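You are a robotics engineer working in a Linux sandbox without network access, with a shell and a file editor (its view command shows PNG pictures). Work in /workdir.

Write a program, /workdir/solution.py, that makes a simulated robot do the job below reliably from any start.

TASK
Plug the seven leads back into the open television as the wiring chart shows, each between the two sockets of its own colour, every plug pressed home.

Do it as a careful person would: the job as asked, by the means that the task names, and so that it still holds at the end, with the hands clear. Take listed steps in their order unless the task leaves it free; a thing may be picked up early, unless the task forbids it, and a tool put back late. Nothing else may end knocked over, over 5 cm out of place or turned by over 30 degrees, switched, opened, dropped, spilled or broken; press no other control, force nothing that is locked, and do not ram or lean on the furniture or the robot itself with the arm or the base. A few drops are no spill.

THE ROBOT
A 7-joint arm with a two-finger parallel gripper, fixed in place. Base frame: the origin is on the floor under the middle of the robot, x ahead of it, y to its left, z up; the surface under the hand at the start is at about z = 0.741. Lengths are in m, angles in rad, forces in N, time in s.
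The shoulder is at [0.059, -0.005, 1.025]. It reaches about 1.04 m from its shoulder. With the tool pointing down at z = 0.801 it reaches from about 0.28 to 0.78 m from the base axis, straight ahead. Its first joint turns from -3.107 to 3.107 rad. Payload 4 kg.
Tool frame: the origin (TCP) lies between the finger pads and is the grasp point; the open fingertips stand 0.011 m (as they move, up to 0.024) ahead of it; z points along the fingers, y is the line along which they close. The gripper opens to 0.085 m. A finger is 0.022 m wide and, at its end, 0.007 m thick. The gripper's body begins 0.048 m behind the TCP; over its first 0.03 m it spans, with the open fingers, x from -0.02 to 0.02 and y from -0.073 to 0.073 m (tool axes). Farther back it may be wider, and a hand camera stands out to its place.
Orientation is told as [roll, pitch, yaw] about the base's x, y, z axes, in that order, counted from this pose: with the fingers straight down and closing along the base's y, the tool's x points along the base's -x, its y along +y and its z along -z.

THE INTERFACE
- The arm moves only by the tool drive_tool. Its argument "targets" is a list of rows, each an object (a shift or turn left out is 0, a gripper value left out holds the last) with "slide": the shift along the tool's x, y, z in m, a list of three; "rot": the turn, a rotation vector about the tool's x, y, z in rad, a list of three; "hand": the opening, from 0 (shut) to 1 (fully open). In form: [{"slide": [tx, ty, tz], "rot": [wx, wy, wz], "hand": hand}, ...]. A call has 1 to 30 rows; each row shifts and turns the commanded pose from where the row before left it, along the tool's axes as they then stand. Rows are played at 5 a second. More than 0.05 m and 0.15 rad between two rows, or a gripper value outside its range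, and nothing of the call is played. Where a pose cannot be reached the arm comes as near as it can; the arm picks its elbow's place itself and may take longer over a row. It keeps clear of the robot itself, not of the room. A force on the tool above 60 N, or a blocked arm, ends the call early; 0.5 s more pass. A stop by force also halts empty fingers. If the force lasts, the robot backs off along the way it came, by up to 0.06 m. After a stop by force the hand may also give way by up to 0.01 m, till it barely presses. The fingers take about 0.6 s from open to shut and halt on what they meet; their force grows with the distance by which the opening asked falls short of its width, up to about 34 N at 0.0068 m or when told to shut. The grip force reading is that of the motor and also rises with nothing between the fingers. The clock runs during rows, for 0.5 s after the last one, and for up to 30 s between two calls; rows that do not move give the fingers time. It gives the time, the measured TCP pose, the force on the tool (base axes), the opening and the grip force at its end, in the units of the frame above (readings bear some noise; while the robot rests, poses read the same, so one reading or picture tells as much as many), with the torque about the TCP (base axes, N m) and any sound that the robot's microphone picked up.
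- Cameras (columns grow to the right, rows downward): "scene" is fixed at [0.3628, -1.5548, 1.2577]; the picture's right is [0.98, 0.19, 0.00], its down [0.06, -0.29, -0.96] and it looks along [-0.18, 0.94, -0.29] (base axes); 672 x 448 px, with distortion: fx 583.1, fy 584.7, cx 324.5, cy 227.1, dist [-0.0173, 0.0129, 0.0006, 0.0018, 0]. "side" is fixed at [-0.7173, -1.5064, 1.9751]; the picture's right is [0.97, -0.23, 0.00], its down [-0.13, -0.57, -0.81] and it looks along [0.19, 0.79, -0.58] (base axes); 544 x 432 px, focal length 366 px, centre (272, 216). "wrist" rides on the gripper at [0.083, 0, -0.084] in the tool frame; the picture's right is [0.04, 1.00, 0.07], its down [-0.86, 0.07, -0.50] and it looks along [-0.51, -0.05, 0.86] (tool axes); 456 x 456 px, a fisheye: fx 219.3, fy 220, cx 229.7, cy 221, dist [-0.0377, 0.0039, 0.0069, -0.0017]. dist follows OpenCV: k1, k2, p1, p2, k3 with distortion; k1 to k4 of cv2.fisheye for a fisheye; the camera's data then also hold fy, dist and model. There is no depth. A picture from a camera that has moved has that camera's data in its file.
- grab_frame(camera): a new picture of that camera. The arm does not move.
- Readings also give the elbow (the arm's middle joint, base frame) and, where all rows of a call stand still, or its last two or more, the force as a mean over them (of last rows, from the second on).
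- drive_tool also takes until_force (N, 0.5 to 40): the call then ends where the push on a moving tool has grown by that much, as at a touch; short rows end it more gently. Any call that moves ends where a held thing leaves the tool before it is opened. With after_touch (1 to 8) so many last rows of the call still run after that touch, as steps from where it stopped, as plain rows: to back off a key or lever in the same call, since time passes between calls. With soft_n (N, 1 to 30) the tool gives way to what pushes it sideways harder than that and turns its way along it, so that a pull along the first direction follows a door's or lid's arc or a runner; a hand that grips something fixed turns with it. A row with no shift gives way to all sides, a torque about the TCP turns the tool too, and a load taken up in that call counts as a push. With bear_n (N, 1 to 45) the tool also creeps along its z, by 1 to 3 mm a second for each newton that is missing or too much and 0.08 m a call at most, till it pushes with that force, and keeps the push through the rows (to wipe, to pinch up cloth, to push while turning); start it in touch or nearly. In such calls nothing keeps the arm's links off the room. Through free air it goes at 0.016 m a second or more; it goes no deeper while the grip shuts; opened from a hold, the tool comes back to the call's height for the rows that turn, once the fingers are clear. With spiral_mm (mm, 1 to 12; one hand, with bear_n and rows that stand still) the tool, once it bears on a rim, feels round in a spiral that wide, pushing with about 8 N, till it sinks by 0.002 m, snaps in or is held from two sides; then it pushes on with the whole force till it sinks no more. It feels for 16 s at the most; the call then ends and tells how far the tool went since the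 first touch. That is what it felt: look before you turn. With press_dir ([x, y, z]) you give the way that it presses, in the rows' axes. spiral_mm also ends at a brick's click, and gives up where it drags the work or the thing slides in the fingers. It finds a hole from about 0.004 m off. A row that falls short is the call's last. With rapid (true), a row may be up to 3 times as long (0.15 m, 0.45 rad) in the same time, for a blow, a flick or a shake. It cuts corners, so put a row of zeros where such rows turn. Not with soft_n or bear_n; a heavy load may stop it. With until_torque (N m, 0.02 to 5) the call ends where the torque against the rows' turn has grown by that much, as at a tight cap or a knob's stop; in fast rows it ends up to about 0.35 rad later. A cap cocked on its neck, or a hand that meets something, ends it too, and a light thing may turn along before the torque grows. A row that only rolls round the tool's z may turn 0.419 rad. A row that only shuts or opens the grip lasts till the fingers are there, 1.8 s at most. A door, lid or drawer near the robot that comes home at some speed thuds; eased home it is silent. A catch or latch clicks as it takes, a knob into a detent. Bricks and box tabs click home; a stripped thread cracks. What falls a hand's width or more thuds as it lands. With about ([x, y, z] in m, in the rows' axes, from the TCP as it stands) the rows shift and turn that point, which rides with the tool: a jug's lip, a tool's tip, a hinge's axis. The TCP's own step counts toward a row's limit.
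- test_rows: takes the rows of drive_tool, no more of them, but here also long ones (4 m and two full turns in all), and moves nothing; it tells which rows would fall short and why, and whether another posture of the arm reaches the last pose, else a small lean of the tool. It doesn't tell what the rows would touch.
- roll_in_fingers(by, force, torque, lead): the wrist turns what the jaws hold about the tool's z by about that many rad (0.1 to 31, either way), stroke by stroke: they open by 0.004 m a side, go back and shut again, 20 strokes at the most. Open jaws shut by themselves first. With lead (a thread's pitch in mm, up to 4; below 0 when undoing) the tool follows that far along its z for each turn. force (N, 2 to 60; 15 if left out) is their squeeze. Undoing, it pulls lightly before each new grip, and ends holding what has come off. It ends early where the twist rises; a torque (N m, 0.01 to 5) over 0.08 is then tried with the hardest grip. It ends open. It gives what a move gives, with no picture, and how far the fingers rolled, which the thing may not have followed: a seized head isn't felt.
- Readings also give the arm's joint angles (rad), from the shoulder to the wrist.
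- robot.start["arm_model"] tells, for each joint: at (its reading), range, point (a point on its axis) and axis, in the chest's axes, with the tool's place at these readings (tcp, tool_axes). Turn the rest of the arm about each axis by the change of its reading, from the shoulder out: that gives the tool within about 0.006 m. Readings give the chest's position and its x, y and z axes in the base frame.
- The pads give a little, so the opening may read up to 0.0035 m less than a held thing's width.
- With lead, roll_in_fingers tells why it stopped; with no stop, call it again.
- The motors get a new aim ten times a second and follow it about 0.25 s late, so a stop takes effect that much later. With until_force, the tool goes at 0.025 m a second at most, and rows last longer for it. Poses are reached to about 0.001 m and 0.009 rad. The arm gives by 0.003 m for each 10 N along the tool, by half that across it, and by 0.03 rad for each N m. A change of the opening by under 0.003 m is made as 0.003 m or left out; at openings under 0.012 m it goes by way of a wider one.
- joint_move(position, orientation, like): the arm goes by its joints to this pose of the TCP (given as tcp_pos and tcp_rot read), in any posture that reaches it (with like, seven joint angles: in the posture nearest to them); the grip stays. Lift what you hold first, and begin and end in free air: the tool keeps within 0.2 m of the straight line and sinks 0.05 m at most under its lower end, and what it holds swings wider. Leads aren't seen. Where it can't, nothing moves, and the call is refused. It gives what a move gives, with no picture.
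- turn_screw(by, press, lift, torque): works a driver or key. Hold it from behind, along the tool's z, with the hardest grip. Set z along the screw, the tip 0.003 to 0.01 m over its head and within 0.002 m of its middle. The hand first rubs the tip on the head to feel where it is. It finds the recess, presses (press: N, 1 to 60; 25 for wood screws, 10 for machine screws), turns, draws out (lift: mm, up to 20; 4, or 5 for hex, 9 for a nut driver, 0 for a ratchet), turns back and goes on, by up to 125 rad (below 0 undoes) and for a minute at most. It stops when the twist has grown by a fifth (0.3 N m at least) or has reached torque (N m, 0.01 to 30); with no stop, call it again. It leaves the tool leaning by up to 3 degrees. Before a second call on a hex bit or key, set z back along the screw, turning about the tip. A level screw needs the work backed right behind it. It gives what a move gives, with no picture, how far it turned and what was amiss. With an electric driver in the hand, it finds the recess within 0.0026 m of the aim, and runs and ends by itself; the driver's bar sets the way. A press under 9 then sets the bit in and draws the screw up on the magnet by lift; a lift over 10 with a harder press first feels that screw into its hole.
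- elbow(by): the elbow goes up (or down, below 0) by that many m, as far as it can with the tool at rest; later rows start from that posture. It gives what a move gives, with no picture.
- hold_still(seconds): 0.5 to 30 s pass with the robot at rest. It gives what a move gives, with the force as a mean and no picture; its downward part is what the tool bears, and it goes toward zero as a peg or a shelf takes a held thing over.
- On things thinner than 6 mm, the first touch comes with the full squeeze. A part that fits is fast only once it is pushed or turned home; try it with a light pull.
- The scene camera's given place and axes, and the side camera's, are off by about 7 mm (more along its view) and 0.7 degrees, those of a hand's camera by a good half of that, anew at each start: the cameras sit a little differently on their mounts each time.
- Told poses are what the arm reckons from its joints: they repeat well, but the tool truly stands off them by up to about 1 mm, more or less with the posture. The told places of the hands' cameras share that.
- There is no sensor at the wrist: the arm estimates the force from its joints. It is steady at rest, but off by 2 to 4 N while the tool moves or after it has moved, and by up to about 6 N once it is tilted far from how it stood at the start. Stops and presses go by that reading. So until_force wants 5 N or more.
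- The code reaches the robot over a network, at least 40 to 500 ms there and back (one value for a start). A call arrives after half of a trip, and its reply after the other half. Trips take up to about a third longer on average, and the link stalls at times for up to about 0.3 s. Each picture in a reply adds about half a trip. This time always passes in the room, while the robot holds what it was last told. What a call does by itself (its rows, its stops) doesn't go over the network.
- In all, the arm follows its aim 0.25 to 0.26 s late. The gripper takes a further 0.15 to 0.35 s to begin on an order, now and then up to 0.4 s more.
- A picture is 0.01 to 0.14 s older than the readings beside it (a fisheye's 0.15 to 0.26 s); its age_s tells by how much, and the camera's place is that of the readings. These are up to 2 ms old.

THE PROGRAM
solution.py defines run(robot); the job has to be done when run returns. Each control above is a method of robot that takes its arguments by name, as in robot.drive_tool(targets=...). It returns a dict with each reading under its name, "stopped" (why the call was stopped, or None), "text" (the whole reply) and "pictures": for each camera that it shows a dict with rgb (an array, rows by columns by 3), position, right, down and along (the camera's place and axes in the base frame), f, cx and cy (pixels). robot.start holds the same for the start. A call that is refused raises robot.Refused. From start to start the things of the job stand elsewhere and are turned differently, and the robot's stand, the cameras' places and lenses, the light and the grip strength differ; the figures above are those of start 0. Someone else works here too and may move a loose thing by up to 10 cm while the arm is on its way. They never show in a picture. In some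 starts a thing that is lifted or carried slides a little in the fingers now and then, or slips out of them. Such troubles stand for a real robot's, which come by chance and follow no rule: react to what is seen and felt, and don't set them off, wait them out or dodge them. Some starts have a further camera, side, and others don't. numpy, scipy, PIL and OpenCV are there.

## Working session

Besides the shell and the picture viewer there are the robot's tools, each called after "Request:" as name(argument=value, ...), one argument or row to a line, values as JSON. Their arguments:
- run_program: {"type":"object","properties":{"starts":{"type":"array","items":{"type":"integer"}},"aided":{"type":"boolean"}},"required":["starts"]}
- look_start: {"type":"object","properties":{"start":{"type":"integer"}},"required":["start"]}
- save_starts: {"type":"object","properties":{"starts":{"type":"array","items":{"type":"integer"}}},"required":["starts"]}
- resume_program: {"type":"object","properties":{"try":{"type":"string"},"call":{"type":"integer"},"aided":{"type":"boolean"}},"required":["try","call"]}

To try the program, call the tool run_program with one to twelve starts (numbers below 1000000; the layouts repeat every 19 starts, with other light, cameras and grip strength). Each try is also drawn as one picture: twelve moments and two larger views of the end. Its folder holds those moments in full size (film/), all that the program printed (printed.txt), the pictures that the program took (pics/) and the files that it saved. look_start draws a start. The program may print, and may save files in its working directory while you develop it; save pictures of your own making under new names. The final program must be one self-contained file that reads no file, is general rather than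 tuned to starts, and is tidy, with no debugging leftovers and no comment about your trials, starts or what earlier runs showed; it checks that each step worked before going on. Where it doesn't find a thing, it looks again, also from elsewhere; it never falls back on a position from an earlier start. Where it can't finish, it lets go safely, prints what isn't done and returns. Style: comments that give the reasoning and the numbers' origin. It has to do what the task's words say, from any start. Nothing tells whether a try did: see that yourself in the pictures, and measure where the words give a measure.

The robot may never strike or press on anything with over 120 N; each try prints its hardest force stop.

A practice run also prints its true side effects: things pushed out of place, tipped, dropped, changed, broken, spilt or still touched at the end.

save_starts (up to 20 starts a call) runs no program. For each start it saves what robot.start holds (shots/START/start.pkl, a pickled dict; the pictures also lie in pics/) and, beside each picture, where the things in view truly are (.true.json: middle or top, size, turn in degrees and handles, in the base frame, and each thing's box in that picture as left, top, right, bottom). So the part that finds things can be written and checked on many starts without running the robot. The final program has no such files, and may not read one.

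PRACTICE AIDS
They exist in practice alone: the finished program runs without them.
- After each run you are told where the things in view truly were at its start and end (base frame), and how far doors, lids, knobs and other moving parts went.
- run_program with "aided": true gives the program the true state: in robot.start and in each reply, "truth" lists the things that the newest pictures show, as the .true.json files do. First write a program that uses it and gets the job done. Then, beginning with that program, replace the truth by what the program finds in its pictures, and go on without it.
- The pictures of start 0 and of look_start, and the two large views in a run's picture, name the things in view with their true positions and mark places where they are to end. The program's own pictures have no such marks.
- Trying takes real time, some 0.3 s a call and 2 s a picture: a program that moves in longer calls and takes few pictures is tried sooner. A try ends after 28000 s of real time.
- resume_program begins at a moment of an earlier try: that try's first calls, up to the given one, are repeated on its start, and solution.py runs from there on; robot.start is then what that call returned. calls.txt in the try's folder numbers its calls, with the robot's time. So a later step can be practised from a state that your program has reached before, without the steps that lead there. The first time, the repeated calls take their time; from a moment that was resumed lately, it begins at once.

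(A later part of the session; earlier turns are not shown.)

View /workdir/runs/017_start23/film.png

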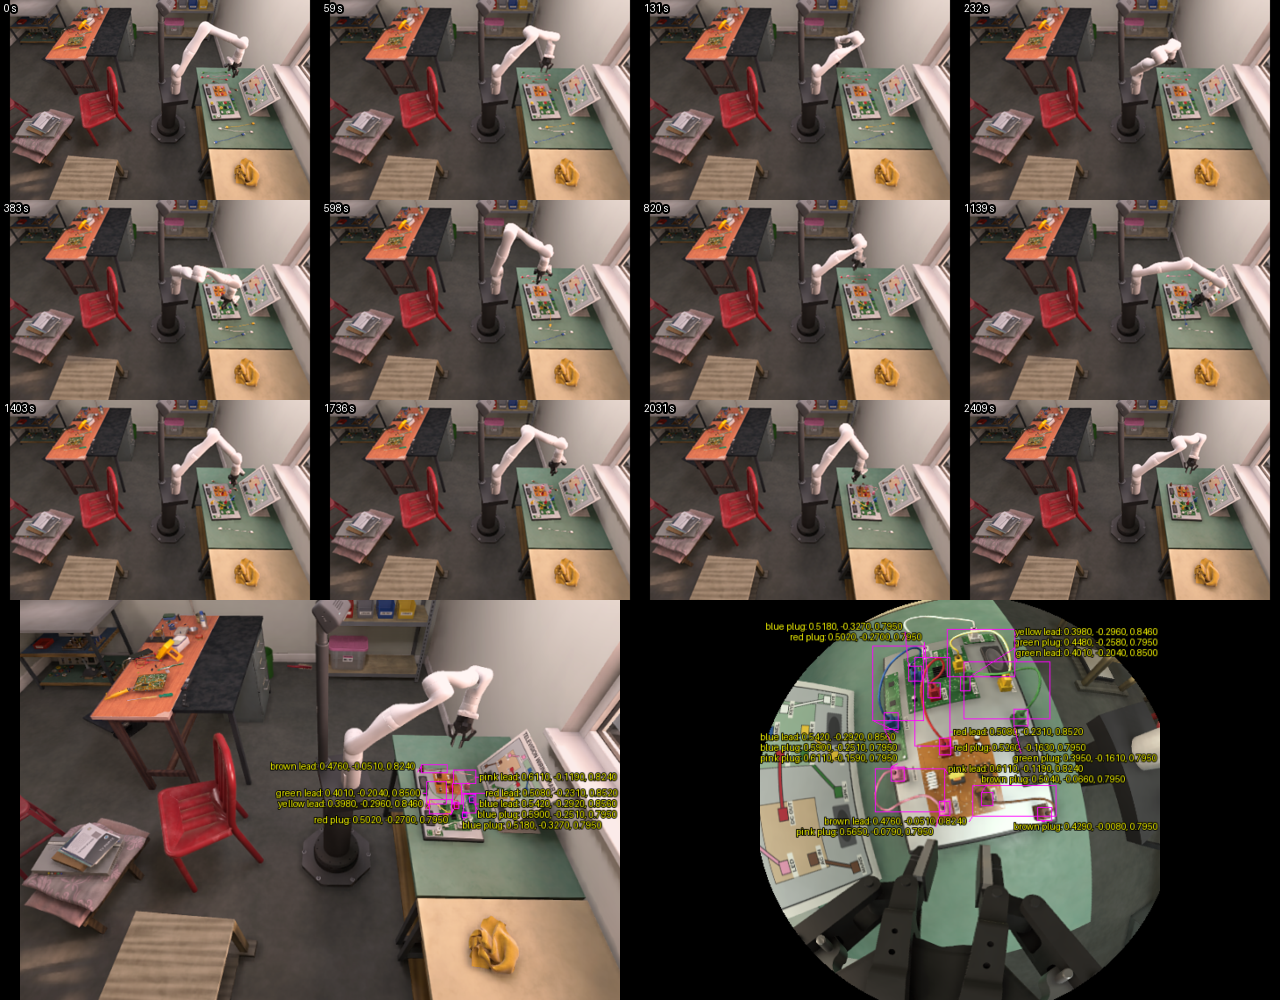

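```bash
cd /workdir; cat src/p3_plugs.py
```

```text
# ---------------------------------------------------------------------------
# Finding plugs
# ---------------------------------------------------------------------------

def colour_of(a_tint):
    return np.exp(a_tint @ np.array([[0.707, -0.707, 0], [0.408, 0.408, -0.816], [1, 1, 1]])) - 12


def shades(a_tint, gains, sheens=(0,)):
    """The tints that a paint takes in more or less light and with more or less sheen."""
    rgb = colour_of(a_tint)
    return tint([np.clip(gain * (rgb + sheen * rgb.min()), 0, 255)
                 for gain in gains for sheen in sheens])


def tint_distance(tints, samples):
    """Distance to the nearest sample; brightness counts a quarter."""
    scale = np.float32([1, 1, 0.25])
    a, b = tints * scale, samples * scale
    squares = (a * a).sum(-1)[..., None] - 2 * a @ b.T + (b * b).sum(-1)
    return np.sqrt(np.maximum(squares.min(-1), 1e-6))


class Paint:
    """Tells how much pixels look like one lead, by tables over all colours."""

    LEVELS = 64

    def __init__(self, name, tints, bench):
        every = tint((np.indices([self.LEVELS] * 3).reshape(3, -1).T + 0.5) * 256 / self.LEVELS)
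        lit, any_light = np.geomspace(0.6, 1.4, 5), np.geomspace(0.2, 1.4, 10)

        def distance(colour, gains):
            sheens = (0,) if colour == 'white' else (-0.6, -0.4, -0.2, 0, 0.3)
            return tint_distance(every, shades(tints[colour], gains, sheens))

        def likeness(own, rival):
            return np.exp(-0.5 * (own / 0.16) ** 2) / (1 + ((own + 0.01) / (rival + 0.01)) ** 3)

        greys = np.geomspace(0.03, 0.2 if name == 'white' else 1.3, 12)
        room = tint_distance(every, np.vstack([shades(bench, np.geomspace(0.3, 2, 10)),
                                               shades(tints['white'], greys)]))
        others = np.min([distance(colour, lit) for colour in tints if colour != name], 0)
        self.any_face = likeness(distance(name, any_light), np.minimum(room, others + 0.08))
        self.lit_face = likeness(distance(name, lit), np.minimum(room, others))
        metal = shades(tints['white'] + (0.03, 0.06, 0), np.geomspace(0.55, 1.5, 6))
        self.metal = np.exp(-0.5 * (tint_distance(every, metal) / 0.1) ** 2)
        self.rgb, self.length = colour_of(tints[name]), CORD_LENGTHS[name]
        self.tip_half = MM * np.array([4, 6 if name in ('red', 'blue', 'brown') else 4, 2.5])

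    def index(self, rgb):
        r, g, b = np.moveaxis((rgb * (self.LEVELS / 256)).astype(int), -1, 0)
        return (r * self.LEVELS + g) * self.LEVELS + b


def unlike(rgb, background):
    """0 where a colour is that of its background, toward 1 where it stands out."""
    squares = (((tint(rgb) - tint(background)) * np.float32([1, 1, 0.35])) ** 2).sum(-1)
    return squares ** 2 / (squares ** 2 + 0.075 ** 4)


def plug_candidates(views, paint, tv, around, reach, taken):
    """Places near 'around' where several views agree on a plug-sized patch of the paint."""
    step, spots = 3 * MM, []
    grid = plane_grid(reach[0], reach[1], step) + tv.into(around) * (1, 1, 0)
    ground = cv2.dilate(ground_height(grid, tv), np.ones((3, 3)))
    for lift in (8 * MM, 18 * MM, 28 * MM):
        points = tv.out(grid + (ground + lift)[..., None] * UP)
        total, weights = np.zeros(ground.shape), 1e-6
        for view in views:
            pixels = view.project(points)
            like = paint.lit_face[paint.index(look_up(view.rgb, pixels))]
            like *= look_up(view.striking, pixels)
            distance = np.linalg.norm(points - view.camera.p, axis=-1)
            weight = look_up(view.free, pixels) * (0.4 / np.maximum(distance, 0.25)) ** 4
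            total, weights = total + weight * np.sqrt(like), weights + weight
        like = (total / (weights + 0.2)) ** 2
        # A plug fills 12 mm square; a cord is too thin for that and a board too wide.
        patch = cv2.blur(like, (5, 5))
        patch -= 0.7 * cv2.dilate(patch, cv2.circle(np.zeros((19, 19), np.uint8), (9, 9), 9, 1))
        for place in taken:
            patch[np.linalg.norm(points - place, axis=-1) < 0.02] = 0
        peaks = (patch == cv2.dilate(patch, np.ones((7, 7)))) & (patch > 0.1)
        spots += zip(patch[peaks], points[peaks])
    kept = []
    for score, place in sorted(spots, key=lambda s: -s[0]):
        if all(np.linalg.norm((place - other)[:2]) > 0.022 for other in kept):
            kept.append(place)
    return kept


class CloseUp:
    """The surroundings of a point, cut from a view as a pinhole picture of 0.5 mm a pixel."""

    HALF, PIXEL = 100, 0.5 * MM

    def __init__(self, view, point, paint):
        self.eye, along = view.camera.p, unit(point - view.camera.p)
        right = unit(np.cross(view.camera.R[:, 1], along))
        self.axes = np.array([right, np.cross(along, right), along]).T
        distance = np.linalg.norm(point - self.eye)
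        self.focal = distance / self.PIXEL
        self.grain = distance / view.focal[0]
        grid = plane_grid(*[self.HALF * self.PIXEL] * 2, self.PIXEL).transpose(1, 0, 2)
        pixels = view.project(Pose(point, self.axes).out(grid))
        rgb = look_up(view.rgb, pixels)
        index = paint.index(rgb)
        free = look_up(view.free, pixels)
        painted = paint.any_face[index]
        if free.max() > 0.5:
            painted *= unlike(rgb, np.median(rgb[free > 0.5], 0))
        self.sharp = np.float32(np.dstack([rgb, painted]))
        self.soft = cv2.GaussianBlur(self.sharp, (0, 0), 2)
        self.sharp = cv2.GaussianBlur(self.sharp, (0, 0), 0.8)
        self.marks = cv2.GaussianBlur(np.float32(np.dstack(
            [painted, paint.metal[index], np.clip(1.6 - rgb.max(-1) / 80, 0, 1), free])), (0, 0), 1.2)

    def project(self, p, R, points):
        """Pixels of plug points, for many poses (p, R) at once."""
        q = np.float32(points) @ np.float32(R.transpose(0, 2, 1) @ self.axes)
        q += np.float32((p - self.eye) @ self.axes)[:, None]
        return q[..., :2] * (self.focal / q[..., 2:]).astype(np.float32) + self.HALF


CORNERS = np.array(list(itertools.product((-1, 1), repeat=3)))
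EDGES = np.array([(i, j) for i in range(8) for j in range(i)
                  if (CORNERS[i] != CORNERS[j]).sum() == 1])
# The two faces that meet in each edge, as the axis of each face and its side of the box.
FACE_AXES = np.array([np.flatnonzero(CORNERS[i] == CORNERS[j]) for i, j in EDGES])
FACE_SIDES = np.take_along_axis(CORNERS[EDGES[:, 0]], FACE_AXES, 1)
TIP_MIDDLE = np.array([BODY_HALF[0] + TIP_LENGTH / 2, 0, 0])
PLUG_HULL = np.vstack([CORNERS * BODY_HALF, TIP_MIDDLE + CORNERS[4:] * (4, 5, 2.5) * MM])


def box_edges(close, p, R, middle, half, image, reach, count):
    """Looks to both sides of a box's edges, at 'count' places on each.

    Returns the picture inside and outside, and how much each edge counts as a part of the
    outline and as a fold between two faces in sight (its length in mm, or nothing).
    """
    corners = close.project(p, R, middle + CORNERS * half)
    a, b = corners[:, EDGES[:, 0]], corners[:, EDGES[:, 1]]
    length = np.linalg.norm(b - a, axis=-1) + 1e-6
    normal = (b - a)[..., ::-1] * np.float32([1, -1]) / length[..., None]
    normal *= np.sign((normal * (a - corners.mean(1)[:, None])).sum(-1))[..., None]
    shares = np.float32((np.arange(count) + 0.7) / (count + 0.4))[:, None]
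    on = a[:, :, None] + (b - a)[:, :, None] * shares
    across = np.float32(reach / close.PIXEL) * normal[:, :, None]
    inside, outside = (look_up(image, side.reshape(len(p), -1, 2)).reshape(*on.shape[:3], -1)
                       for side in (on - across, on + across))
    eye = np.einsum('hi,hij->hj', close.eye - p, R) - middle
    facing = (eye[:, FACE_AXES] * FACE_SIDES - half[FACE_AXES])
    widths = facing / np.linalg.norm(eye, axis=1)[:, None, None] * 2 * half[FACE_AXES[:, ::-1]]
    length *= look_up(close.marks, (a + b) / 2)[..., 3] * (close.PIXEL / MM)
    outline = length * ((widths > 0).sum(-1) == 1)
    fold = length * np.clip(widths.min(-1) / reach - 1, 0, 1)
    return inside, outside, outline, fold


def behind_body(close, p, R, points):
    """Which of these plug points the plug's own body hides."""
    rays = np.einsum('hi,hij->hj', close.eye - p, R)[:, None] - points + 1e-9
    first, second = (-BODY_HALF - points) / rays, (BODY_HALF - points) / rays
    enter, leave = np.minimum(first, second).max(-1), np.maximum(first, second).min(-1)
    return (enter < leave) & (leave > 0)


def contrast(difference):
    """0 to 1, half way at a step of 35 grey levels."""
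    size = np.sqrt(np.einsum('...c,...c', difference[..., :3], difference[..., :3]))
    return size / (size + 35)


def plug_score(closeups, paint, p, R, rough):
    """How well plugs at many poses (p, R) explain the close-ups: about 1 at best.

    It rewards paint inside the outline and not outside, contrast along the outline and the
    folds, metal at the tip, black at the boot and paint again on the cord.
    """
    tip_points = TIP_MIDDLE + CORNERS * paint.tip_half * 0.55
    tip_edges = TIP_MIDDLE + CORNERS[EDGES].mean(1) * paint.tip_half + (0.1 * MM, 0, 0)
    tail = MM * np.array([(-x, 0, 0) for x in (12, 17, 21, 25)])
    points = np.vstack([CORNERS * BODY_HALF * 0.55, tip_points, tail])
    total, weights = 0, 0.05
    for close in closeups:
        image, reach = (close.soft, 2.2 * MM) if rough else (close.sharp, 1.2 * close.grain)
        inside, outside, outline, fold = box_edges(
            close, p, R, 0, BODY_HALF, image, reach, 3 if rough else 5)
        step = inside - outside
        score = (outline * (contrast(step) * (0.4 + 0.6 * inside[..., 3]) + 0.4 * step[..., 3]
                            - 0.25).mean(-1)).sum(-1)
        painted = np.minimum(inside[..., 3], outside[..., 3]).mean(-1)
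        score += (fold * (contrast(step.mean(2)) * (0.4 + 0.6 * painted) - 0.15)).sum(-1)
        inside, outside, outline, _ = box_edges(
            close, p, R, TIP_MIDDLE, paint.tip_half, image, reach, 2)
        outline *= ~behind_body(close, p, R, tip_edges)
        score += (outline * (contrast(inside - outside).mean(-1) - 0.35)).sum(-1)
        marks = look_up(close.marks, close.project(p, R, points))
        shown = marks[..., 3].copy()
        shown[:, 8:] *= ~behind_body(close, p, R, points[8:])
        for part, mark, worth in ((slice(0, 8), 0, 30), (slice(8, 16), 1, 20),
                                  (slice(16, 17), 2, 6), (slice(17, 20), 0, 12)):
            score += worth * (shown[:, part] * (marks[:, part, mark] - 0.4)).mean(1)
        total += score
        weights += close.marks[70:130, 70:130, 3].mean()
    return total / weights / 110


def climb(score, starts, spreads, rounds):
    """Improves poses by random steps that shrink as they close in.

    'spreads' holds the first steps' sizes along and about a plug's own axes.
    Returns (score, pose) for each start, the best first.
    """
    random, tries, kept = np.random.default_rng(0), 72, 12
    n = len(starts)
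    p, R = np.array([s.p for s in starts]), np.array([s.R for s in starts])
    cover = np.tile(np.eye(6), (n, 1, 1))
    rank = np.log(kept + 0.5) - np.log(np.arange(1, kept + 1))
    rank /= rank.sum()

    def moved(steps):
        x = steps * spreads
        spin = turn(x[..., 3:].reshape(-1, 3)).reshape(n, -1, 3, 3)
        return ((p[:, None] + x[..., :3] @ R.transpose(0, 2, 1)).reshape(-1, 3),
                (R[:, None] @ spin).reshape(-1, 3, 3))

    for _ in range(rounds):
        steps = random.normal(size=(n, tries, 6)) @ np.linalg.cholesky(cover).transpose(0, 2, 1)
        order = np.argsort(-score(*moved(steps)).reshape(n, tries))[:, :kept]
        best = np.take_along_axis(steps, order[..., None], 1)
        cover = 0.4 * cover + 0.6 * np.einsum('k,nki,nkj->nij', rank, best, best)
        p, R = moved((rank @ best)[:, None])
    return sorted(zip(score(p, R), map(Pose, p, R)), key=lambda found: -found[0])


def plug_turn(R1, R2):
    """The angle between two plugs; half a turn about its axis leaves a plug the same."""
    cosines = (R1 * R2).sum(0)
    return np.arccos(np.clip((cosines[0] + abs(cosines[1] + cosines[2]) - 1) / 2, -1, 1))


def close_ups(views, place, paint):
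    """The five nearest views that show a place."""
    closeups = [CloseUp(view, place, paint) for view in views]
    closeups = [c for c in closeups if c.marks[82:118, 82:118, 3].mean() > 0.5]
    return sorted(closeups, key=lambda c: c.grain)[:5]


def oddness(tv, place, anchors=(), length=CORD_LENGTH):
    """A function that tells how unlikely it is that a plug near a place has the poses (p, R).

    It cannot sink into what it lies on, it seldom hangs over it or points up, and its cord,
    which leaves each plug straight for 15 mm, has to reach the socket that anchors it.
    """
    cell, centre = 2 * MM, tv.into(place)
    ground = np.float32(ground_height(centre + plane_grid(0.06, 0.06, cell), tv))
    ground = cv2.erode(ground, np.ones((3, 3)))

    def odd(p, R):
        points = tv.into(PLUG_HULL @ R.transpose(0, 2, 1) + p[:, None])
        under = look_up(ground, np.clip((points - centre)[..., 1::-1] / cell + 30, 0, 60))
        air = (points[..., 2] - under).min(1) / MM
        cost = 0.02 * np.maximum(-air - 1.5, 0) + 0.004 * np.clip(air - 1.5, 0, 10)
        for anchor in anchors:
            span = np.linalg.norm(p - 0.029 * R[..., 0] - (anchor + 0.039 * UP), axis=-1)
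            cost += 20 * np.maximum(span + 0.03 - length, 0)
        return cost + 0.3 * np.maximum(R[:, 2, 0] - 0.1, 0)

    return odd


def outline_fit(closeups, paint, odd, place, guess=None):
    """(score, pose) of the plug at about this place, however it lies, or near a guess."""
    def score(p, R, rough=False):
        return plug_score(closeups, paint, p, R, rough) - odd(p, R)

    if guess is None:
        angles = list(itertools.product(range(0, 360, 20), (0, 25, 50, 70), (0, 45, 90, 135)))
        R = Rotation.from_euler('ZYX', angles, degrees=True).as_matrix()
        shifts = MM * np.array([(0, 0, 0), (0, 0, -5), (4, 0, -2), (-4, 0, -2), (0, 4, -2),
                                (0, -4, -2)])
        scores = np.array([score(np.tile(place + s, (len(R), 1)), R, True) for s in shifts])
        starts = []
        for k in np.argsort(-scores.max(0))[:60]:
            if all(plug_turn(R[k], start.R) > 0.6 for start in starts):
                starts.append(Pose(place + shifts[scores[:, k].argmax()], R[k]))
    else:
        starts = [guess] * 2
    rough = climb(lambda p, R: score(p, R, True), starts[:6], [2.5 * MM] * 3 + [0.18] * 3, 8)
    return climb(score, [pose for _, pose in rough[:3]], [0.8 * MM] * 3 + [0.08] * 3, 14)[0]


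# The corners of a box's faces, in order round each, by axis and side.
QUADS = np.array([[np.flatnonzero(CORNERS[:, axis] == side) for side in (-1, 1)]
                  for axis in range(3)])[..., [0, 1, 3, 2]]


class Sketch:
    """Compares a close-up, pixel by pixel, with a drawn plug near the given poses.

    Each face is drawn in one shade, which is fitted, since the light is not known. The ground
    behind the plug is filled in from around it.
    """

    def __init__(self, close, paint, poses):
        self.close = close
        self.parts = [(TIP_MIDDLE, paint.tip_half), (np.zeros(3), BODY_HALF),
                      MM * np.array([(-12, 0, 0), (2, 3, 3)]),            # boot
                      MM * np.array([(-17, 0, 0), (3, 1.7, 1.7)])]        # the cord's straight end
        self.step = max(close.grain, 0.7 * MM) / close.PIXEL
        outlines = close.project(np.array([q.p for q in poses]), np.array([q.R for q in poses]),
                                 MM * np.vstack([CORNERS * (11, 9, 6), CORNERS * (19, 6, 3)]))
        self.origin = outlines.min((0, 1)) - 7 * self.step
        outlines = np.round((outlines - self.origin) / self.step).astype(np.int32)
        self.grid = np.float32(np.indices(outlines.max((0, 1)) + 8).T)
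        pixels = np.ascontiguousarray(self.origin + self.grid * self.step)
        self.rgb = cv2.GaussianBlur(look_up(close.sharp, pixels), (0, 0), 0.5)[..., :3]
        painted, _, black, free = np.moveaxis(look_up(close.marks, pixels), -1, 0)
        free, covered = np.float32(free > 0.9), np.zeros(free.shape, np.float32)
        for outline in outlines.reshape(-1, 8, 2):
            cv2.fillConvexPoly(covered, cv2.convexHull(outline), 1)
        # The television's black parts count as ground even right by the plug, or else they
        # would pass for its shaded faces.
        black = cv2.erode(np.float32((black > 0.9) & (painted < 0.2)), np.ones((3, 3)))
        around = np.maximum(1 - cv2.dilate(covered, np.ones((5, 5))), 30 * black)
        around = free * around * (1.02 - painted) + 1e-6
        sums = np.dstack([self.rgb * around[..., None], around])
        sums = cv2.GaussianBlur(sums, (0, 0), 1.5) + 0.01 * cv2.GaussianBlur(sums, (0, 0), 6)
        self.ground = sums[..., :3] / sums[..., 3:]
        free = cv2.erode(free, np.ones((2, 2)), anchor=(0, 0))
        self.used = (free * cv2.dilate(covered, np.ones((9, 9))))[:-1, :-1] > 0
        self.unexplained = (self._features(self.rgb - self.ground) ** 2).sum()
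        # A face may be much lighter or darker than expected, but its hue is off by little.
        metal, body = np.full(3, 170.0), 0.7 * paint.rgb
        self.shades = np.float32([metal] * 3 + [body] * 3 + [0.2 * metal, body])
        self.stiffness = 12 * block_diag(*[
            np.linalg.cholesky(np.linalg.inv(0.4 * np.outer(s, s) + 200 * (np.eye(3) + 1))).T
            for s in self.shades])

    def _features(self, image):
        """Steps between neighbours, which soft shadows hardly change, and a little of the level."""
        at = image[:-1, :-1][self.used]
        return np.vstack([at / 4, image[1:, :-1][self.used] - at, image[:-1, 1:][self.used] - at])

    def _faces(self, pose, middle, half, blur):
        """How much of each pixel the three near faces of a box cover."""
        corners = self.close.project(pose.p[None], pose.R[None], middle + CORNERS * half)[0]
        eye = pose.into(self.close.eye) - middle
        quads = ((corners - self.origin) / self.step)[QUADS[np.arange(3), (eye > 0).astype(int)]]
        normals = unit((np.roll(quads, -1, 1) - quads)[..., ::-1] * (1, -1))
        normals *= np.sign((normals * (quads.mean(1)[:, None] - quads)).sum(-1))[..., None]
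        inside = self.grid @ np.float32(normals.reshape(12, 2).T)
        inside -= np.float32((normals * quads).sum(-1).ravel())
        s = np.tanh(inside * np.float32(0.8 / blur))
        return (np.maximum(s[..., 0::4] + s[..., 2::4], 0) * np.float32((np.abs(eye) > half) / 4)
                * np.maximum(s[..., 1::4] + s[..., 3::4], 0))

    def misfit(self, pose, blur):
        layers = [self._faces(pose, middle, half, blur) for middle, half in self.parts]
        layers[2:] = [layer.sum(-1, keepdims=True) for layer in layers[2:]]
        left = np.float32(1)
        for layer in layers if pose.into(self.close.eye)[0] > 0 else layers[::-1]:     # near to far
            total = layer.sum(-1, keepdims=True)
            layer *= np.minimum(left / (total + 1e-6), 1)
            left = np.maximum(left - total, 0)
        A = self._features(np.dstack(layers))
        b = self._features(self.rgb - left * self.ground) - A @ self.shades
        change = np.linalg.solve(np.kron(A.T @ A, np.eye(3)) + self.stiffness.T @ self.stiffness,
                                 (A.T @ b).ravel())
        return np.append(b - A @ np.float32(change.reshape(-1, 3)), self.stiffness @ change)


def descend(misfit, steps):
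    """Gauss-Newton from zero, with slopes taken over the given steps. Returns (cost, x)."""
    x = np.zeros(len(steps))
    errors = misfit(x)
    for _ in range(12):
        J = np.array([misfit(x + step) - errors for step in np.diag(steps)])
        move = -np.linalg.solve(J @ J.T * (1 + 0.01 * np.eye(len(x))), J @ errors)
        move *= steps / max(1, np.abs(move).max() / 12)
        better, at = min(((misfit(x + k * move), x + k * move) for k in (1, 2.2)),
                         key=lambda tried: tried[0] @ tried[0])
        if better @ better > 0.999 * (errors @ errors):
            break
        errors, x = better, at
    return errors @ errors, x


def sketch_fit(closeups, paint, guesses, axes, spreads, shifts=np.eye(3)):
    """(misfit, pose) of the plug that is drawn most like the close-ups, near one of the guesses.

    The misfit is the share of the pictures' contrast that stays unexplained. 'spreads' tells how
    far off a guess may well be, along and about the given axes.
    """
    sketches = [Sketch(close, paint, guesses) for close in closeups]
    scale = np.sqrt(sum(sketch.unexplained for sketch in sketches) + 1)

    def moved(guess, x):
        return Pose(guess.p + shifts @ x[:3], turn(axes @ x[3:6]) @ guess.R)

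    def misfit(guess, x):
        pose, blur = moved(guess, x), np.exp(x[6])
        return np.concatenate([sketch.misfit(pose, blur) / scale for sketch in sketches]
                              + [0.06 * x / (*spreads, 0.5)])

    found = []
    for guess in guesses:
        cost, x = descend(functools.partial(misfit, guess),
                          np.array([0.1 * MM] * 3 + [0.01] * 3 + [0.03]))
        found.append((cost, moved(guess, x)))
    return min(found, key=lambda f: f[0])


def fit_plug(views, paint, odd, place):
    """(merit, pose) of the plug at about this place: its outline's score less its misfit."""
    closeups = close_ups(views, place, paint)
    if len(closeups) < 2:
        return -1.0, Pose(place, np.eye(3))
    score, pose = outline_fit(closeups, paint, odd, place)
    if score < 0.3:
        return -1.0, pose
    # The outline tells least well how a plug is rolled and pitched and which end is which.
    angles = [(0, 0, roll) for roll in (0, 45, 90, 135)] + [(0, 35, 0), (0, 35, 90), (180, 0, 0)]
    level = turn(azimuth(pose.R[:, 0]) * UP)
    guesses = [pose] + [Pose(pose.p, R) for R in
                        level @ Rotation.from_euler('ZYX', angles, degrees=True).as_matrix()
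                        if odd(pose.p[None], R[None]) < 0.2]
    loosely = [0.01] * 3 + [1.0] * 3
    _, pose = sketch_fit(closeups, paint, guesses, np.eye(3), loosely)
    misfit, pose = sketch_fit(closeups, paint, [pose], np.eye(3), loosely)
    DBG('   fit', len(closeups), score, misfit, pose.p * 1e3)
    return score - misfit, pose


def refit(view, closeup, paint, guesses, axes, spreads):
    """As sketch_fit, from one view. That tells next to nothing of depth, so of all shifts
    that look alike only the likeliest is allowed: the one square to the ray, in units of spread.
    """
    ray = unit((guesses[0].p - view.camera.p) @ axes / spreads[:3])
    shifts = axes * spreads[:3] @ (np.eye(3) - np.outer(ray, ray)) / spreads[:3]
    return sketch_fit([closeup], paint, guesses, axes, spreads, shifts)


def track_plug(view, paint, tv, guess):
    """(misfit, pose) of a plug that may have slid or rolled a little on the ground."""
    closeup = CloseUp(view, guess.p, paint)
    _, rough = outline_fit([closeup], paint, oddness(tv, guess.p), guess.p, guess)
    # From over the cord a slide along the ground looks like a dip, which is the likelier there.
    from_behind = unit(guess.p - view.camera.p) @ guess.R[:, 0] > 0.7
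    spreads = np.array([5 * MM, 5 * MM, (2.5 if from_behind else 1) * MM, 0.08, 0.08, 0.2])
    ray = unit((rough.p - view.camera.p) / spreads[:3])
    slid = rough.p + ray * spreads[:3] * (ray @ ((guess.p - rough.p) / spreads[:3]))
    return refit(view, closeup, paint, [guess, Pose(slid, guess.R), Pose(slid, rough.R)],
                 np.eye(3), spreads)


def closing_axis(held):
    """Which of a held plug's axes the pads close along."""
    return np.argmax(np.abs(held.R[1]))


def squared_up(held, closing):
    """A plug's pose in the tool frame once the pads have centred it and turned it flat."""
    across = held.R[:, closing] * np.copysign(1, held.R[1, closing])
    return Pose(held.p * (1, 0, 1), shortest_turn(across, (0, 1, 0)) @ held.R)


def fit_held(view, paint, held, doubt):
    """The pose, in the tool frame, of the plug between the pads; 'doubt' widens the search."""
    guess, closing = view.tool * held, closing_axis(held)
    closeup = CloseUp(view, guess.p, paint)
    closeup.marks[..., 3] = 1
    spreads = np.array([3 * MM * doubt, 1.5 * MM * doubt, 1.5 * MM * doubt, 0.005, 0.005, 0.005])
    spreads[[closing, 3 + closing]] = MM, 0.03 * doubt
    _, pose = refit(view, closeup, paint, [guess], guess.R, spreads)
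    return squared_up(view.tool.inverse() * pose, closing)


# ---------------------------------------------------------------------------
# Following cords
# ---------------------------------------------------------------------------

# A cord is kept as points this far apart.
LINK = 0.01
Cord = collections.namedtuple('Cord', 'points evidence')


def cord_evidence(views, paint, a, b):
    """How much the links from a to b look like a lead's cord, from 0 to 1.

    A cord has the paint along its middle and something else to both sides, in every view.
    """
    total, weights = 0.2, 0.6       # where no view tells, a little evidence is granted
    for view in views:
        first, last = view.project(a), view.project(b)
        ray = b - view.camera.p
        reach = 4.5 * MM * view.focal[0] / np.linalg.norm(ray, axis=1, keepdims=True)
        across = unit(last - first)[:, ::-1] * (1, -1) * reach
        on = np.stack([first + share * (last - first) for share in (0.4, 0.9)])
        middle, left, right = (look_up(view.rgb, on + side * across) for side in (0, 1, -1))
        # Blur mixes a thin cord with its ground, so its colour is also tried unmixed.
        unmixed = np.clip(2 * middle - (left + right) / 2, 0, 255)
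        painted = paint.any_face[paint.index(np.stack([middle, unmixed, left, right]))]
        like = painted[:2].max(0) * (1 - 0.5 * painted[2:].mean(0)) * np.minimum(
            contrast(2 * (middle - left)), contrast(2 * (middle - right)))
        # A link that points at the camera shows nothing of itself.
        weight = look_up(view.free, on)[1] * (1 - (unit(ray) * unit(b - a)).sum(1) ** 2)
        total, weights = total + weight * np.sqrt(like).mean(0), weights + weight
    return (total / weights) ** 2


def trace_cord(views, paint, air_under, plug, other=None):
    """A lead's cord from one plug on, to the other if that is known.

    Many courses are grown side by side, link by link, and the likeliest kept. So the trace gets
    across stretches where the cord is hidden or lies on its own colour.
    """
    random, kept, tries = np.random.default_rng(0), 400, 16
    boot = (-BODY_HALF[0] - BOOT_LENGTH, 0, 0)
    views = sorted(views, key=lambda view: np.linalg.norm(view.camera.p - plug.out((-0.1, 0, 0))))[:7]
    courses = plug.out([[np.add(boot, (LINK, 0, 0)), boot]])
    scores, evidence = np.zeros(1), np.ones((1, 1))
    for left in LINK * np.arange(round(paint.length / LINK))[::-1]:
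        parent = np.arange(kept * tries) % len(courses)
        end = courses[parent, -1]
        ahead = unit(end - courses[parent, -2])
        way = unit(ahead + random.normal(size=end.shape) * random.choice((0.1, 0.2, 0.4, 0.8), (len(end), 1)))
        point = end + LINK * way
        seen, air = cord_evidence(views, paint, end, point), air_under(point) - CORD_RADIUS
        seen *= np.linalg.norm(courses[parent] - point[:, None], axis=-1).min(1) > 0.7 * LINK
        # It bends unwillingly, is drawn down by its weight and cannot sink into the ground.
        score = (scores[parent] + seen - 0.2 * ((way - ahead) ** 2).sum(1)
                 - np.interp(air, (-0.05, -MM, 0, 0.01, 0.08, 0.3), (5, 0, 0, 0.03, 0.1, 1.2)))
        if other:
            aim = other.out(np.subtract(boot, (min(left, LINK), 0, 0)))
            score -= 100 * np.maximum(np.linalg.norm(point - aim, axis=1) - max(left, LINK), 0)
        order = np.argsort(-score)
        _, first = np.unique(np.round(point[order] / (2.5 * MM)) @ (1, 1e3, 1e6), return_index=True)
        best = order[np.sort(first)[:kept]]
        scores, evidence = score[best], np.column_stack([evidence[parent[best]], seen[best]])
        courses = np.concatenate([courses[parent[best]], point[best, None]], 1)
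    return Cord(courses[0, 1:], evidence[0])


def pointing(place, way):
    """The pose of an unrolled plug that points some way."""
    return Pose(place, attitude(azimuth(way), -np.arcsin(unit(way)[2])))


def plug_ending(cord):
    """Where the plug at a cord's end has to be."""
    way = unit(cord.points[-1] - cord.points[-4])
    return pointing(cord.points[-1] + (BODY_HALF[0] + BOOT_LENGTH) * way, way)


def finely(cord):
    """A cord's points at every millimetre."""
    return np.vstack([np.linspace(a, b, 10, endpoint=False) for a, b in zip(cord, cord[1:])])


def overlap(upper, lower, within):
    """The points of one course that lie within some distance of another, seen from above."""
    upper, lower = finely(upper), finely(lower)
    return upper[np.linalg.norm((upper[:, None] - lower)[..., :2], axis=-1).min(1) < within]


def showing(views, paint, points):
    """How much of a paint the views show at some points, the near and steep views counting most."""
    total, weights = 0, 1e-6
    for view in views:
        rgb, seen = view.sample(points[None])
        ray = view.camera.p - points.mean(0)
        weight = seen * (ray[2] / (ray @ ray)) ** 4
        total, weights = total + (weight * paint.any_face[paint.index(rgb)]).sum(), weights + weight.sum()
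    return total / weights
```

```bash
cd /workdir; head -n 330 src/p5_plan.py
```

```text
# ---------------------------------------------------------------------------
# Planning
# ---------------------------------------------------------------------------

# Heights over the sockets: the empty hand travels over the finished leads, and a carried lead's
# free plug clears the seated plugs.
TRAVEL_HEIGHT, CARRY_HEIGHT = 0.17, 0.25
# A finished lead arches this high over its plugs: a 0.22 m cord across about 0.1 m.
ARCH_HEIGHT = 0.08
# A plug is brought to a stand this far over the place where it is to go.
HOVER = 0.03


def arch(a, b, bulge):
    angle = np.linspace(0, np.pi, 13)[:, None]
    return a + (b - a) * (1 - np.cos(angle)) / 2 + bulge * np.sin(angle)


def passing(a, b, points):
    """Seen from above, how far the line from a to b passes from some points."""
    return np.linalg.norm((np.linspace(a, b, 30)[:, None] - points)[..., :2], axis=-1).min(initial=1)


def upright(R):
    return shortest_turn(R[:, 2], -UP) @ R


def eased(pose):
    """The hand turned as suits the wrist up high: pointing down, and outward when far out."""
    tilt = np.clip(2.5 * (np.hypot(*pose.p[:2]) - 0.55), 0, 0.7)
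    z = np.sin(tilt) * heading(azimuth(pose.p)) - np.cos(tilt) * UP
    return Pose(pose.p, shortest_turn(-UP, z) @ upright(pose.R))


class Room:
    """What the hand and arm have to keep off: bench, television, chart, plugs and cords."""

    CELL, HALF = 2 * MM, np.array([0.5, 0.8])

    def __init__(self, tv, chart):
        self.chart = chart
        self.bench = tv     # where the television first lay, which tells where the bench ends
        self.hull = np.vstack([box_surface(*box, 0.03) for box in hand_boxes(0.04)])
        self.lay_tv(tv)

    def lay_tv(self, tv):
        self.tv, self.bare = tv, np.float32(ground_height(plane_grid(*self.HALF, self.CELL), tv))
        self.furnish([])

    def furnish(self, leads, in_hand=None, without=()):
        """Puts in the leads, but not the cord of the one in hand, nor the plugs 'without'."""
        heights, cords, strewn = self.bare.copy(), [np.zeros((0, 3))], [np.zeros((0, 3))]
        for lead in leads:
            plugs = [self.tv.inverse() * plug for plug in lead.loose if plug not in without]
            if lead.done:
                cords.append(arch(*(SOCKETS[lead.sockets] + 0.03 * UP), ARCH_HEIGHT * UP))
            elif lead.cord and lead is not in_hand:
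                (cords if lead.seated else strewn).append(self.tv.into(lead.cord.points))
            elif lead.seated and plugs and lead is not in_hand:
                # With one end loose the arch is lower, and may have fallen to either side.
                a, b = SOCKETS[lead.seated[0]] + 0.045 * UP, plugs[0].out((-0.03, 0, 0))
                aside = 0.03 * unit(np.cross(b - a, UP))
                cords += [arch(a, b, 0.04 * UP + k * aside) for k in (-1, 0, 1)]
            # A seated plug stands 20 mm high; its boot and the stiff end of the cord add 10.
            plugs += [Pose(SOCKETS[k] + 0.02 * UP, attitude(0, np.pi / 2)) for k in lead.seated]
            for plug in plugs:
                corners = plug.out(CORNERS * BODY_HALF)
                outline = cv2.convexHull(np.round(self._cells(corners)).astype(np.int32))
                cv2.fillConvexPoly(heights, outline, float(corners[:, 2].max()))
        for points in map(finely, strewn[1:]):
            # Pads may graze a cord on the ground, as long as they do not get it between them.
            cells = self._index(points)
            np.maximum.at(heights, cells, np.maximum(points[:, 2] - 2 * MM, self.bare[cells] + 3 * MM))
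        self.heights = cv2.dilate(np.maximum(heights, self.bare), np.ones((3, 3)))
        self.arches, self.strewn = self.tv.out(np.vstack(cords)), self.tv.out(np.vstack(strewn))

    def _cells(self, local):
        return ((local[..., :2] + self.HALF) / self.CELL)[..., ::-1]

    def _index(self, local):
        j, i = np.moveaxis(np.round(self._cells(local)).astype(int), -1, 0)
        return np.clip(i, 0, self.bare.shape[0] - 1), np.clip(j, 0, self.bare.shape[1] - 1)

    def air_under(self, points):
        local = self.tv.into(points)
        return local[..., 2] - self.heights[self._index(local)]

    def air_under_cord(self, points):
        """As air_under, but with no leads, and with no bench in front of the television."""
        local = self.tv.into(points)
        air = local[..., 2] - self.bare[self._index(local)]
        return np.where(self.bench.into(points)[..., 0] < -0.155, np.maximum(air, CORD_RADIUS), air)

    def off_chart(self, points):
        """Distance to the wedge that the chart and its stand make, or to the wall behind it."""
        local = self.chart.into(points)
        behind = (points - self.chart.p) @ unit(self.chart.R[:, 0] * (1, 1, 0)) - 0.2
        wedge = np.max([local[..., 2], np.abs(local[..., 1]) - CHART_HALF_WIDTH,
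                        local[..., 0] - CHART_HEIGHT, behind], 0)
        return np.minimum(wedge, 0.42 - self.tv.into(points)[..., 0])

    def arm_clearance(self, joints, tool):
        """For each posture, how far the links from elbow to hand (5 cm radius) keep off things."""
        elbow, wrist, flange = joints[:, 3], joints[:, 5], tool.out((0, 0, -0.2))
        points = np.stack([elbow + s * (wrist - elbow) for s in (0, 0.25, 0.5, 0.75, 1)]
                          + [(wrist + flange) / 2], 1)
        return np.minimum(self.air_under(points), self.off_chart(points)).min(1) - 0.06

    def hand_clearance(self, tool, opening):
        """How far the pads, and the rest of the hand, keep off things."""
        pads, rest = (tool.out(points) for points in hand_points(round(opening, 3)))
        return (self.air_under(pads).min(),
                min(self.air_under(rest).min(), self.off_chart(tool.out(self.hull)).min() - 0.008))

    def passable(self, path):
        """Whether the hand stays off the chart all along a path."""
        points = np.array([pose.out(self.hull) for pose in in_steps(path, 0.03, 0.2)])
        return self.off_chart(points).min() > 0.01

    def brushing(self, path):
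        """The share of an arch by which the hand presses into finished leads along a path."""
        boxes = hand_boxes(0.03) + np.array([-0.008, 0.008])[:, None]
        touched = np.zeros(len(self.arches), bool)
        for pose in in_steps(path, 0.02, 0.2):
            local = pose.into(self.arches)[:, None]
            touched |= ((local > boxes[:, 0]) & (local < boxes[:, 1])).all(-1).any(-1)
        return touched.sum() / 13

    def raised(self, pose):
        lowest = self.tv.into(pose.out(self.hull))[:, 2].min()
        return pose.shifted(max(TRAVEL_HEIGHT - lowest, 0) * UP)

    def above(self, pose):
        """The pose at travelling height from which the hand comes down to this one."""
        top = self.raised(eased(pose))
        for _ in range(10):
            if self.off_chart(top.out(self.hull)).min() < 0.03:
                top = top.shifted(-0.02 * self.tv.R[:, 0])
        return top

    def way(self, a, b):
        """From a to b: straight where that is well clear of everything, else over the top."""
        points = np.array([pose.out(self.hull) for pose in in_steps([a, b], 0.03, 0.2)])
        distance, angle = a.gap(b)
        if distance < 0.25 and angle < 0.8 and self.air_under(points).min() > 0.02 \
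                and not self.brushing([a, b]):
            return [b]
        return [self.above(a), self.above(b), b]


@functools.lru_cache(maxsize=None)
def hand_points(opening):
    boxes = hand_boxes(opening)
    return (np.vstack([box_surface(*box, 0.004) for box in boxes[:2]]),
            np.vstack([box_surface(*box, 0.01) for box in boxes[2:]]))


# The hand's pose for taking a plug, the pose of what it then holds in the tool frame, the width
# that the pads close on, how far they open for it, and how far behind the plug they take the cord.
Grasp = collections.namedtuple('Grasp', 'cost plug tool held width opening tail', defaults=[0])


def opening_for(tool, width, room):
    """The wider of two openings with which the hand fits round a plug or a cord, or None.

    A plug may roll as the hand comes down, so both leave room for its 22 mm diagonal.
    """
    if room.hand_clearance(tool, width)[0] > 0.5 * MM:
        for opening in (0.034, 0.027) if width > 0.01 else (0.024, 0.016):
            pads, rest = room.hand_clearance(tool, opening)
            if pads > 0.5 * MM and rest > 0.005:
                return opening
    return None


def hand_behind(plug, face, width, camera, slant, skew, swivel, rise):
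    """The hand's pose on a plug: slanted against its axis toward a face, skewed about that axis,
    swivelled to the side, and with the middle of the fingertips 'rise' over the axis.
    """
    up = turn(skew * plug.R[:, 0]) @ face
    along = turn(swivel * up) @ plug.R[:, 0]
    z = np.cos(slant) * along - np.sin(slant) * up
    x = camera * (np.sin(slant) * along + np.cos(slant) * up)
    # The leading corner of a pad (11 mm from its middle) stays 2.5 mm short of the body's
    # front, which comes to rest on the socket.
    end = plug.p + (BODY_HALF[0] - 0.0025 - 0.011 * np.sin(slant)) * along + rise * up
    return Pose(end - fingertip(width) * z, np.array([x, np.cross(z, x), z]).T)


def grasps(plug, room):
    """Ways to take a plug from behind, by either pair of its faces, fit for plugging it in.

    The hand slants against the plug's axis: enough to keep its back off the ground now, and as
    little as may be, since it leans by as much over the socket. Up to 48 degrees the camera has
    room under it there; for a steeper slant the camera has to be on the side of the cord.
    """
    along = plug.R[:, 0]
    level = unit(UP - along[2] * along)
    for closing, side, (camera, least, most) in itertools.product(
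            (1, 2), (1, -1), ((1, 18, 33), (1, 36, 48), (-1, 45, 66))):
        face, width = side * plug.R[:, 3 - closing], 2 * BODY_HALF[closing]
        roll = np.arctan2(np.cross(face, level) @ along, face @ level)
        if abs(roll) > np.radians(65) and along[2] > -0.8:
            continue
        # The closing pads turn a plug flat, most readily onto its broad faces, so the hand need
        # not roll fully. The lower they reach past its axis, the less it can pivot between them.
        play = 0.25 if closing == 1 else 0.5
        skews = {np.clip(roll, -limit, limit) for limit in np.linspace(0, play, 4)}
        options = sorted(
            ((slant / 0.52) ** 2 + 2 * (skew / play) ** 2 + (swivel / 0.18) ** 2, slant, skew, swivel)
            for slant in np.radians(range(least, most + 1, 3))
            for skew in skews for swivel in (0, 0.24, -0.24))
        best = None
        for cost, slant, skew, swivel in options:
            for rise in np.arange(np.floor(11 * np.cos(slant) - 1.5), -2.5, -1) * MM:
                tool = hand_behind(plug, face, width, camera, slant, skew, swivel, rise)
                opening = (best is None or cost < best.cost) and opening_for(tool, width, room)
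                if not opening:
                    break
                total = cost + (rise / 0.006 + np.sin(slant) / 2) ** 2 + 1.0 * (opening < 0.03)
                if best is None or total < best.cost:
                    held = squared_up(tool.inverse() * plug, closing)
                    best = Grasp(total, plug, tool, held, width, opening)
        if best:
            yield best


def hand_over(place, yaw, tilt, width, dip):
    """The hand's pose from above, with the fingertips 'dip' under a place."""
    hand = eased(Pose(place, tool_axes((0, 0, yaw)))).nudged([0, 0, 0, 0, tilt, 0])
    return hand.shifted(-dip * UP - fingertip(width) * hand.R[:, 2])


def hauls(plug, room):
    """Ways to take a plug from above, only to lay it somewhere better."""
    options = sorted(
        (150 * ahead + (swivel / 0.35) ** 2 * (1 + min(plug.R[2, 0], 0)) + abs(tilt)
         + 500 * (0.005 - dip), ahead, swivel, tilt, dip)
        for ahead, swivel, tilt, dip in itertools.product(
            (0, 0.005, 0.01), (0, 0.3, -0.3, 0.6, -0.6), (0, 0.35, -0.35), (0.005, 0.003, 0.001)))
    width = 2 * BODY_HALF[2]
    for flip in (0, np.pi):
        for cost, ahead, swivel, tilt, dip in options:
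            yaw = azimuth(plug.R[:, 0]) + swivel + flip
            tool = hand_over(plug.out((ahead, 0, 0)), yaw, tilt, width, dip)
            opening = opening_for(tool, width, room)
            if opening:
                yield Grasp(cost, plug, tool, tool.inverse() * plug, width, opening)
                break


def pinches(plug, cord, room):
    """Ways to take the cord behind a plug, for one that the hand cannot get at or that is hidden."""
    ends = np.linalg.norm(cord.points[[0, -1]] - plug.p, axis=1)
    points, evidence = (values[::1 if ends[0] < ends[1] else -1] for values in cord)
    width = 2 * CORD_RADIUS
    for k, flip in itertools.product((2, 3, 4, 6, 8, 10, 12), (0, np.pi)):
        spot, air = pointing(points[k], points[k - 1] - points[k + 1]), room.air_under(points[k])
        if abs(air) < 0.006:        # within the trace's error of the ground
            spot = spot.shifted((CORD_RADIUS - air) * UP)
        cost = 0.5 + 0.25 * k + 8 * spot.R[2, 0] ** 4 + 10 * max(0.3 - evidence[k], 0)
        for dip, tilt in itertools.product((0.008, 0.004, 0.001), (0, 0.35, -0.35)):
            tool = hand_over(spot.p, azimuth(spot.R[:, 0]) + flip, tilt, width, dip)
            opening = opening_for(tool, width, room)
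            # A finished lead must not get between the pads as well.
            if opening and np.linalg.norm(room.arches - tool.p, axis=1).min(initial=1) > 0.025:
                yield Grasp(cost + abs(tilt), plug, tool, tool.inverse() * spot, width, opening,
                            k * LINK + BOOT_LENGTH + BODY_HALF[0])
                break


def seat(tv, socket, flip):
    """A plug's pose when it is home; it fits either way round."""
    return tv * Pose(SOCKETS[socket] + BODY_HALF[0] * UP, attitude(flip * np.pi, np.pi / 2))


def both_ways(angle):
    """A turn the short way round and the long."""
    short = wrap(angle)
    return short, short - np.copysign(2 * np.pi, short)


def awkwardness(lying, room):
    """How badly a place suits a loose plug. It should be even, on the bench (which may end 2 cm
    in front of the television), in easy reach and away from the chart.
    """
    patch = lying.p + plane_grid(0.03, 0.03, 0.005) @ turn(azimuth(lying.R[:, 0]) * UP).T
    air = room.air_under(patch)
    return (6 * np.mean(air < air.max() - 0.005) + 1.0 * (np.ptp(air) > 0.005)
            + 150 * max(-0.095 - room.bench.into(lying.p)[0], 0)
            + 20 * max(abs(np.hypot(*lying.p[:2]) - 0.53) - 0.15, 0)
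            + 100 * max(0.05 - room.off_chart(patch).min(), 0))


def put_on_ground(plug, room):
    return plug.shifted(-room.air_under(plug.out(PLUG_HULL)).min() * UP)


# Where the free plug of a carried lead is to touch down, and the pose that it comes to rest in.
Drape = collections.namedtuple('Drape', 'cost landing lying')


def settled(way, fall, room):
    """Where the free plug comes to rest when a cord is laid out some way from its socket.

    Returns how far off the television's edge is that way, and the plug's pose. The cord's arch
    falls to the side 'fall' of the x axis. As it is springy, it then draws the plug back to
    0.16 m, or to that edge, and turns it (figures measured on these leads).
    """
    start, along = room.tv.into(way.p), way.R[:, 0] @ room.tv.R
    edge = ((TV_HALF - start[:2] * np.sign(along[:2])) / (np.abs(along[:2]) + 1e-6)).min()
    aside = -fall * np.sign(along[1]) * np.interp(edge, (0.12, 0.16), (0.045, 0.025))
    pitch = np.interp(edge, (0.05, 0.105, 0.135), (0.14, 0.31, 0.45))
    lying = way * Pose((np.clip(edge + 0.03, 0.16, 0.205), aside, 0), attitude(-9 * aside, pitch))
    return edge, put_on_ground(lying, room)


def drapes(first, second, fall, room):
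    """Ways to lay a lead out from the first socket toward a side of the television.

    Laid out along the slot, the cord is not twisted. Its arch falls away from the leaning hand;
    with the cord veering a little to that side, the free plug stays flat.
    """
    tv = room.tv
    for side, veer in itertools.product((1, -1), np.radians(range(-30, 31, 6))):
        way = tv * Pose(SOCKETS[first], turn((side * np.pi / 2 + veer) * UP))
        edge, lying = settled(way, fall, room)
        swing = abs(wrap(azimuth(way.into(tv.out(SOCKETS[second])))))
        cost = ((veer + 0.15 * side * fall) / 0.22) ** 2 + 0.3 * swing + 5.0 * (edge > 0.18)
        cost += 100 * max(0.04 - passing(way.p, way.out((0.2, 0, 0)), room.arches), 0)
```

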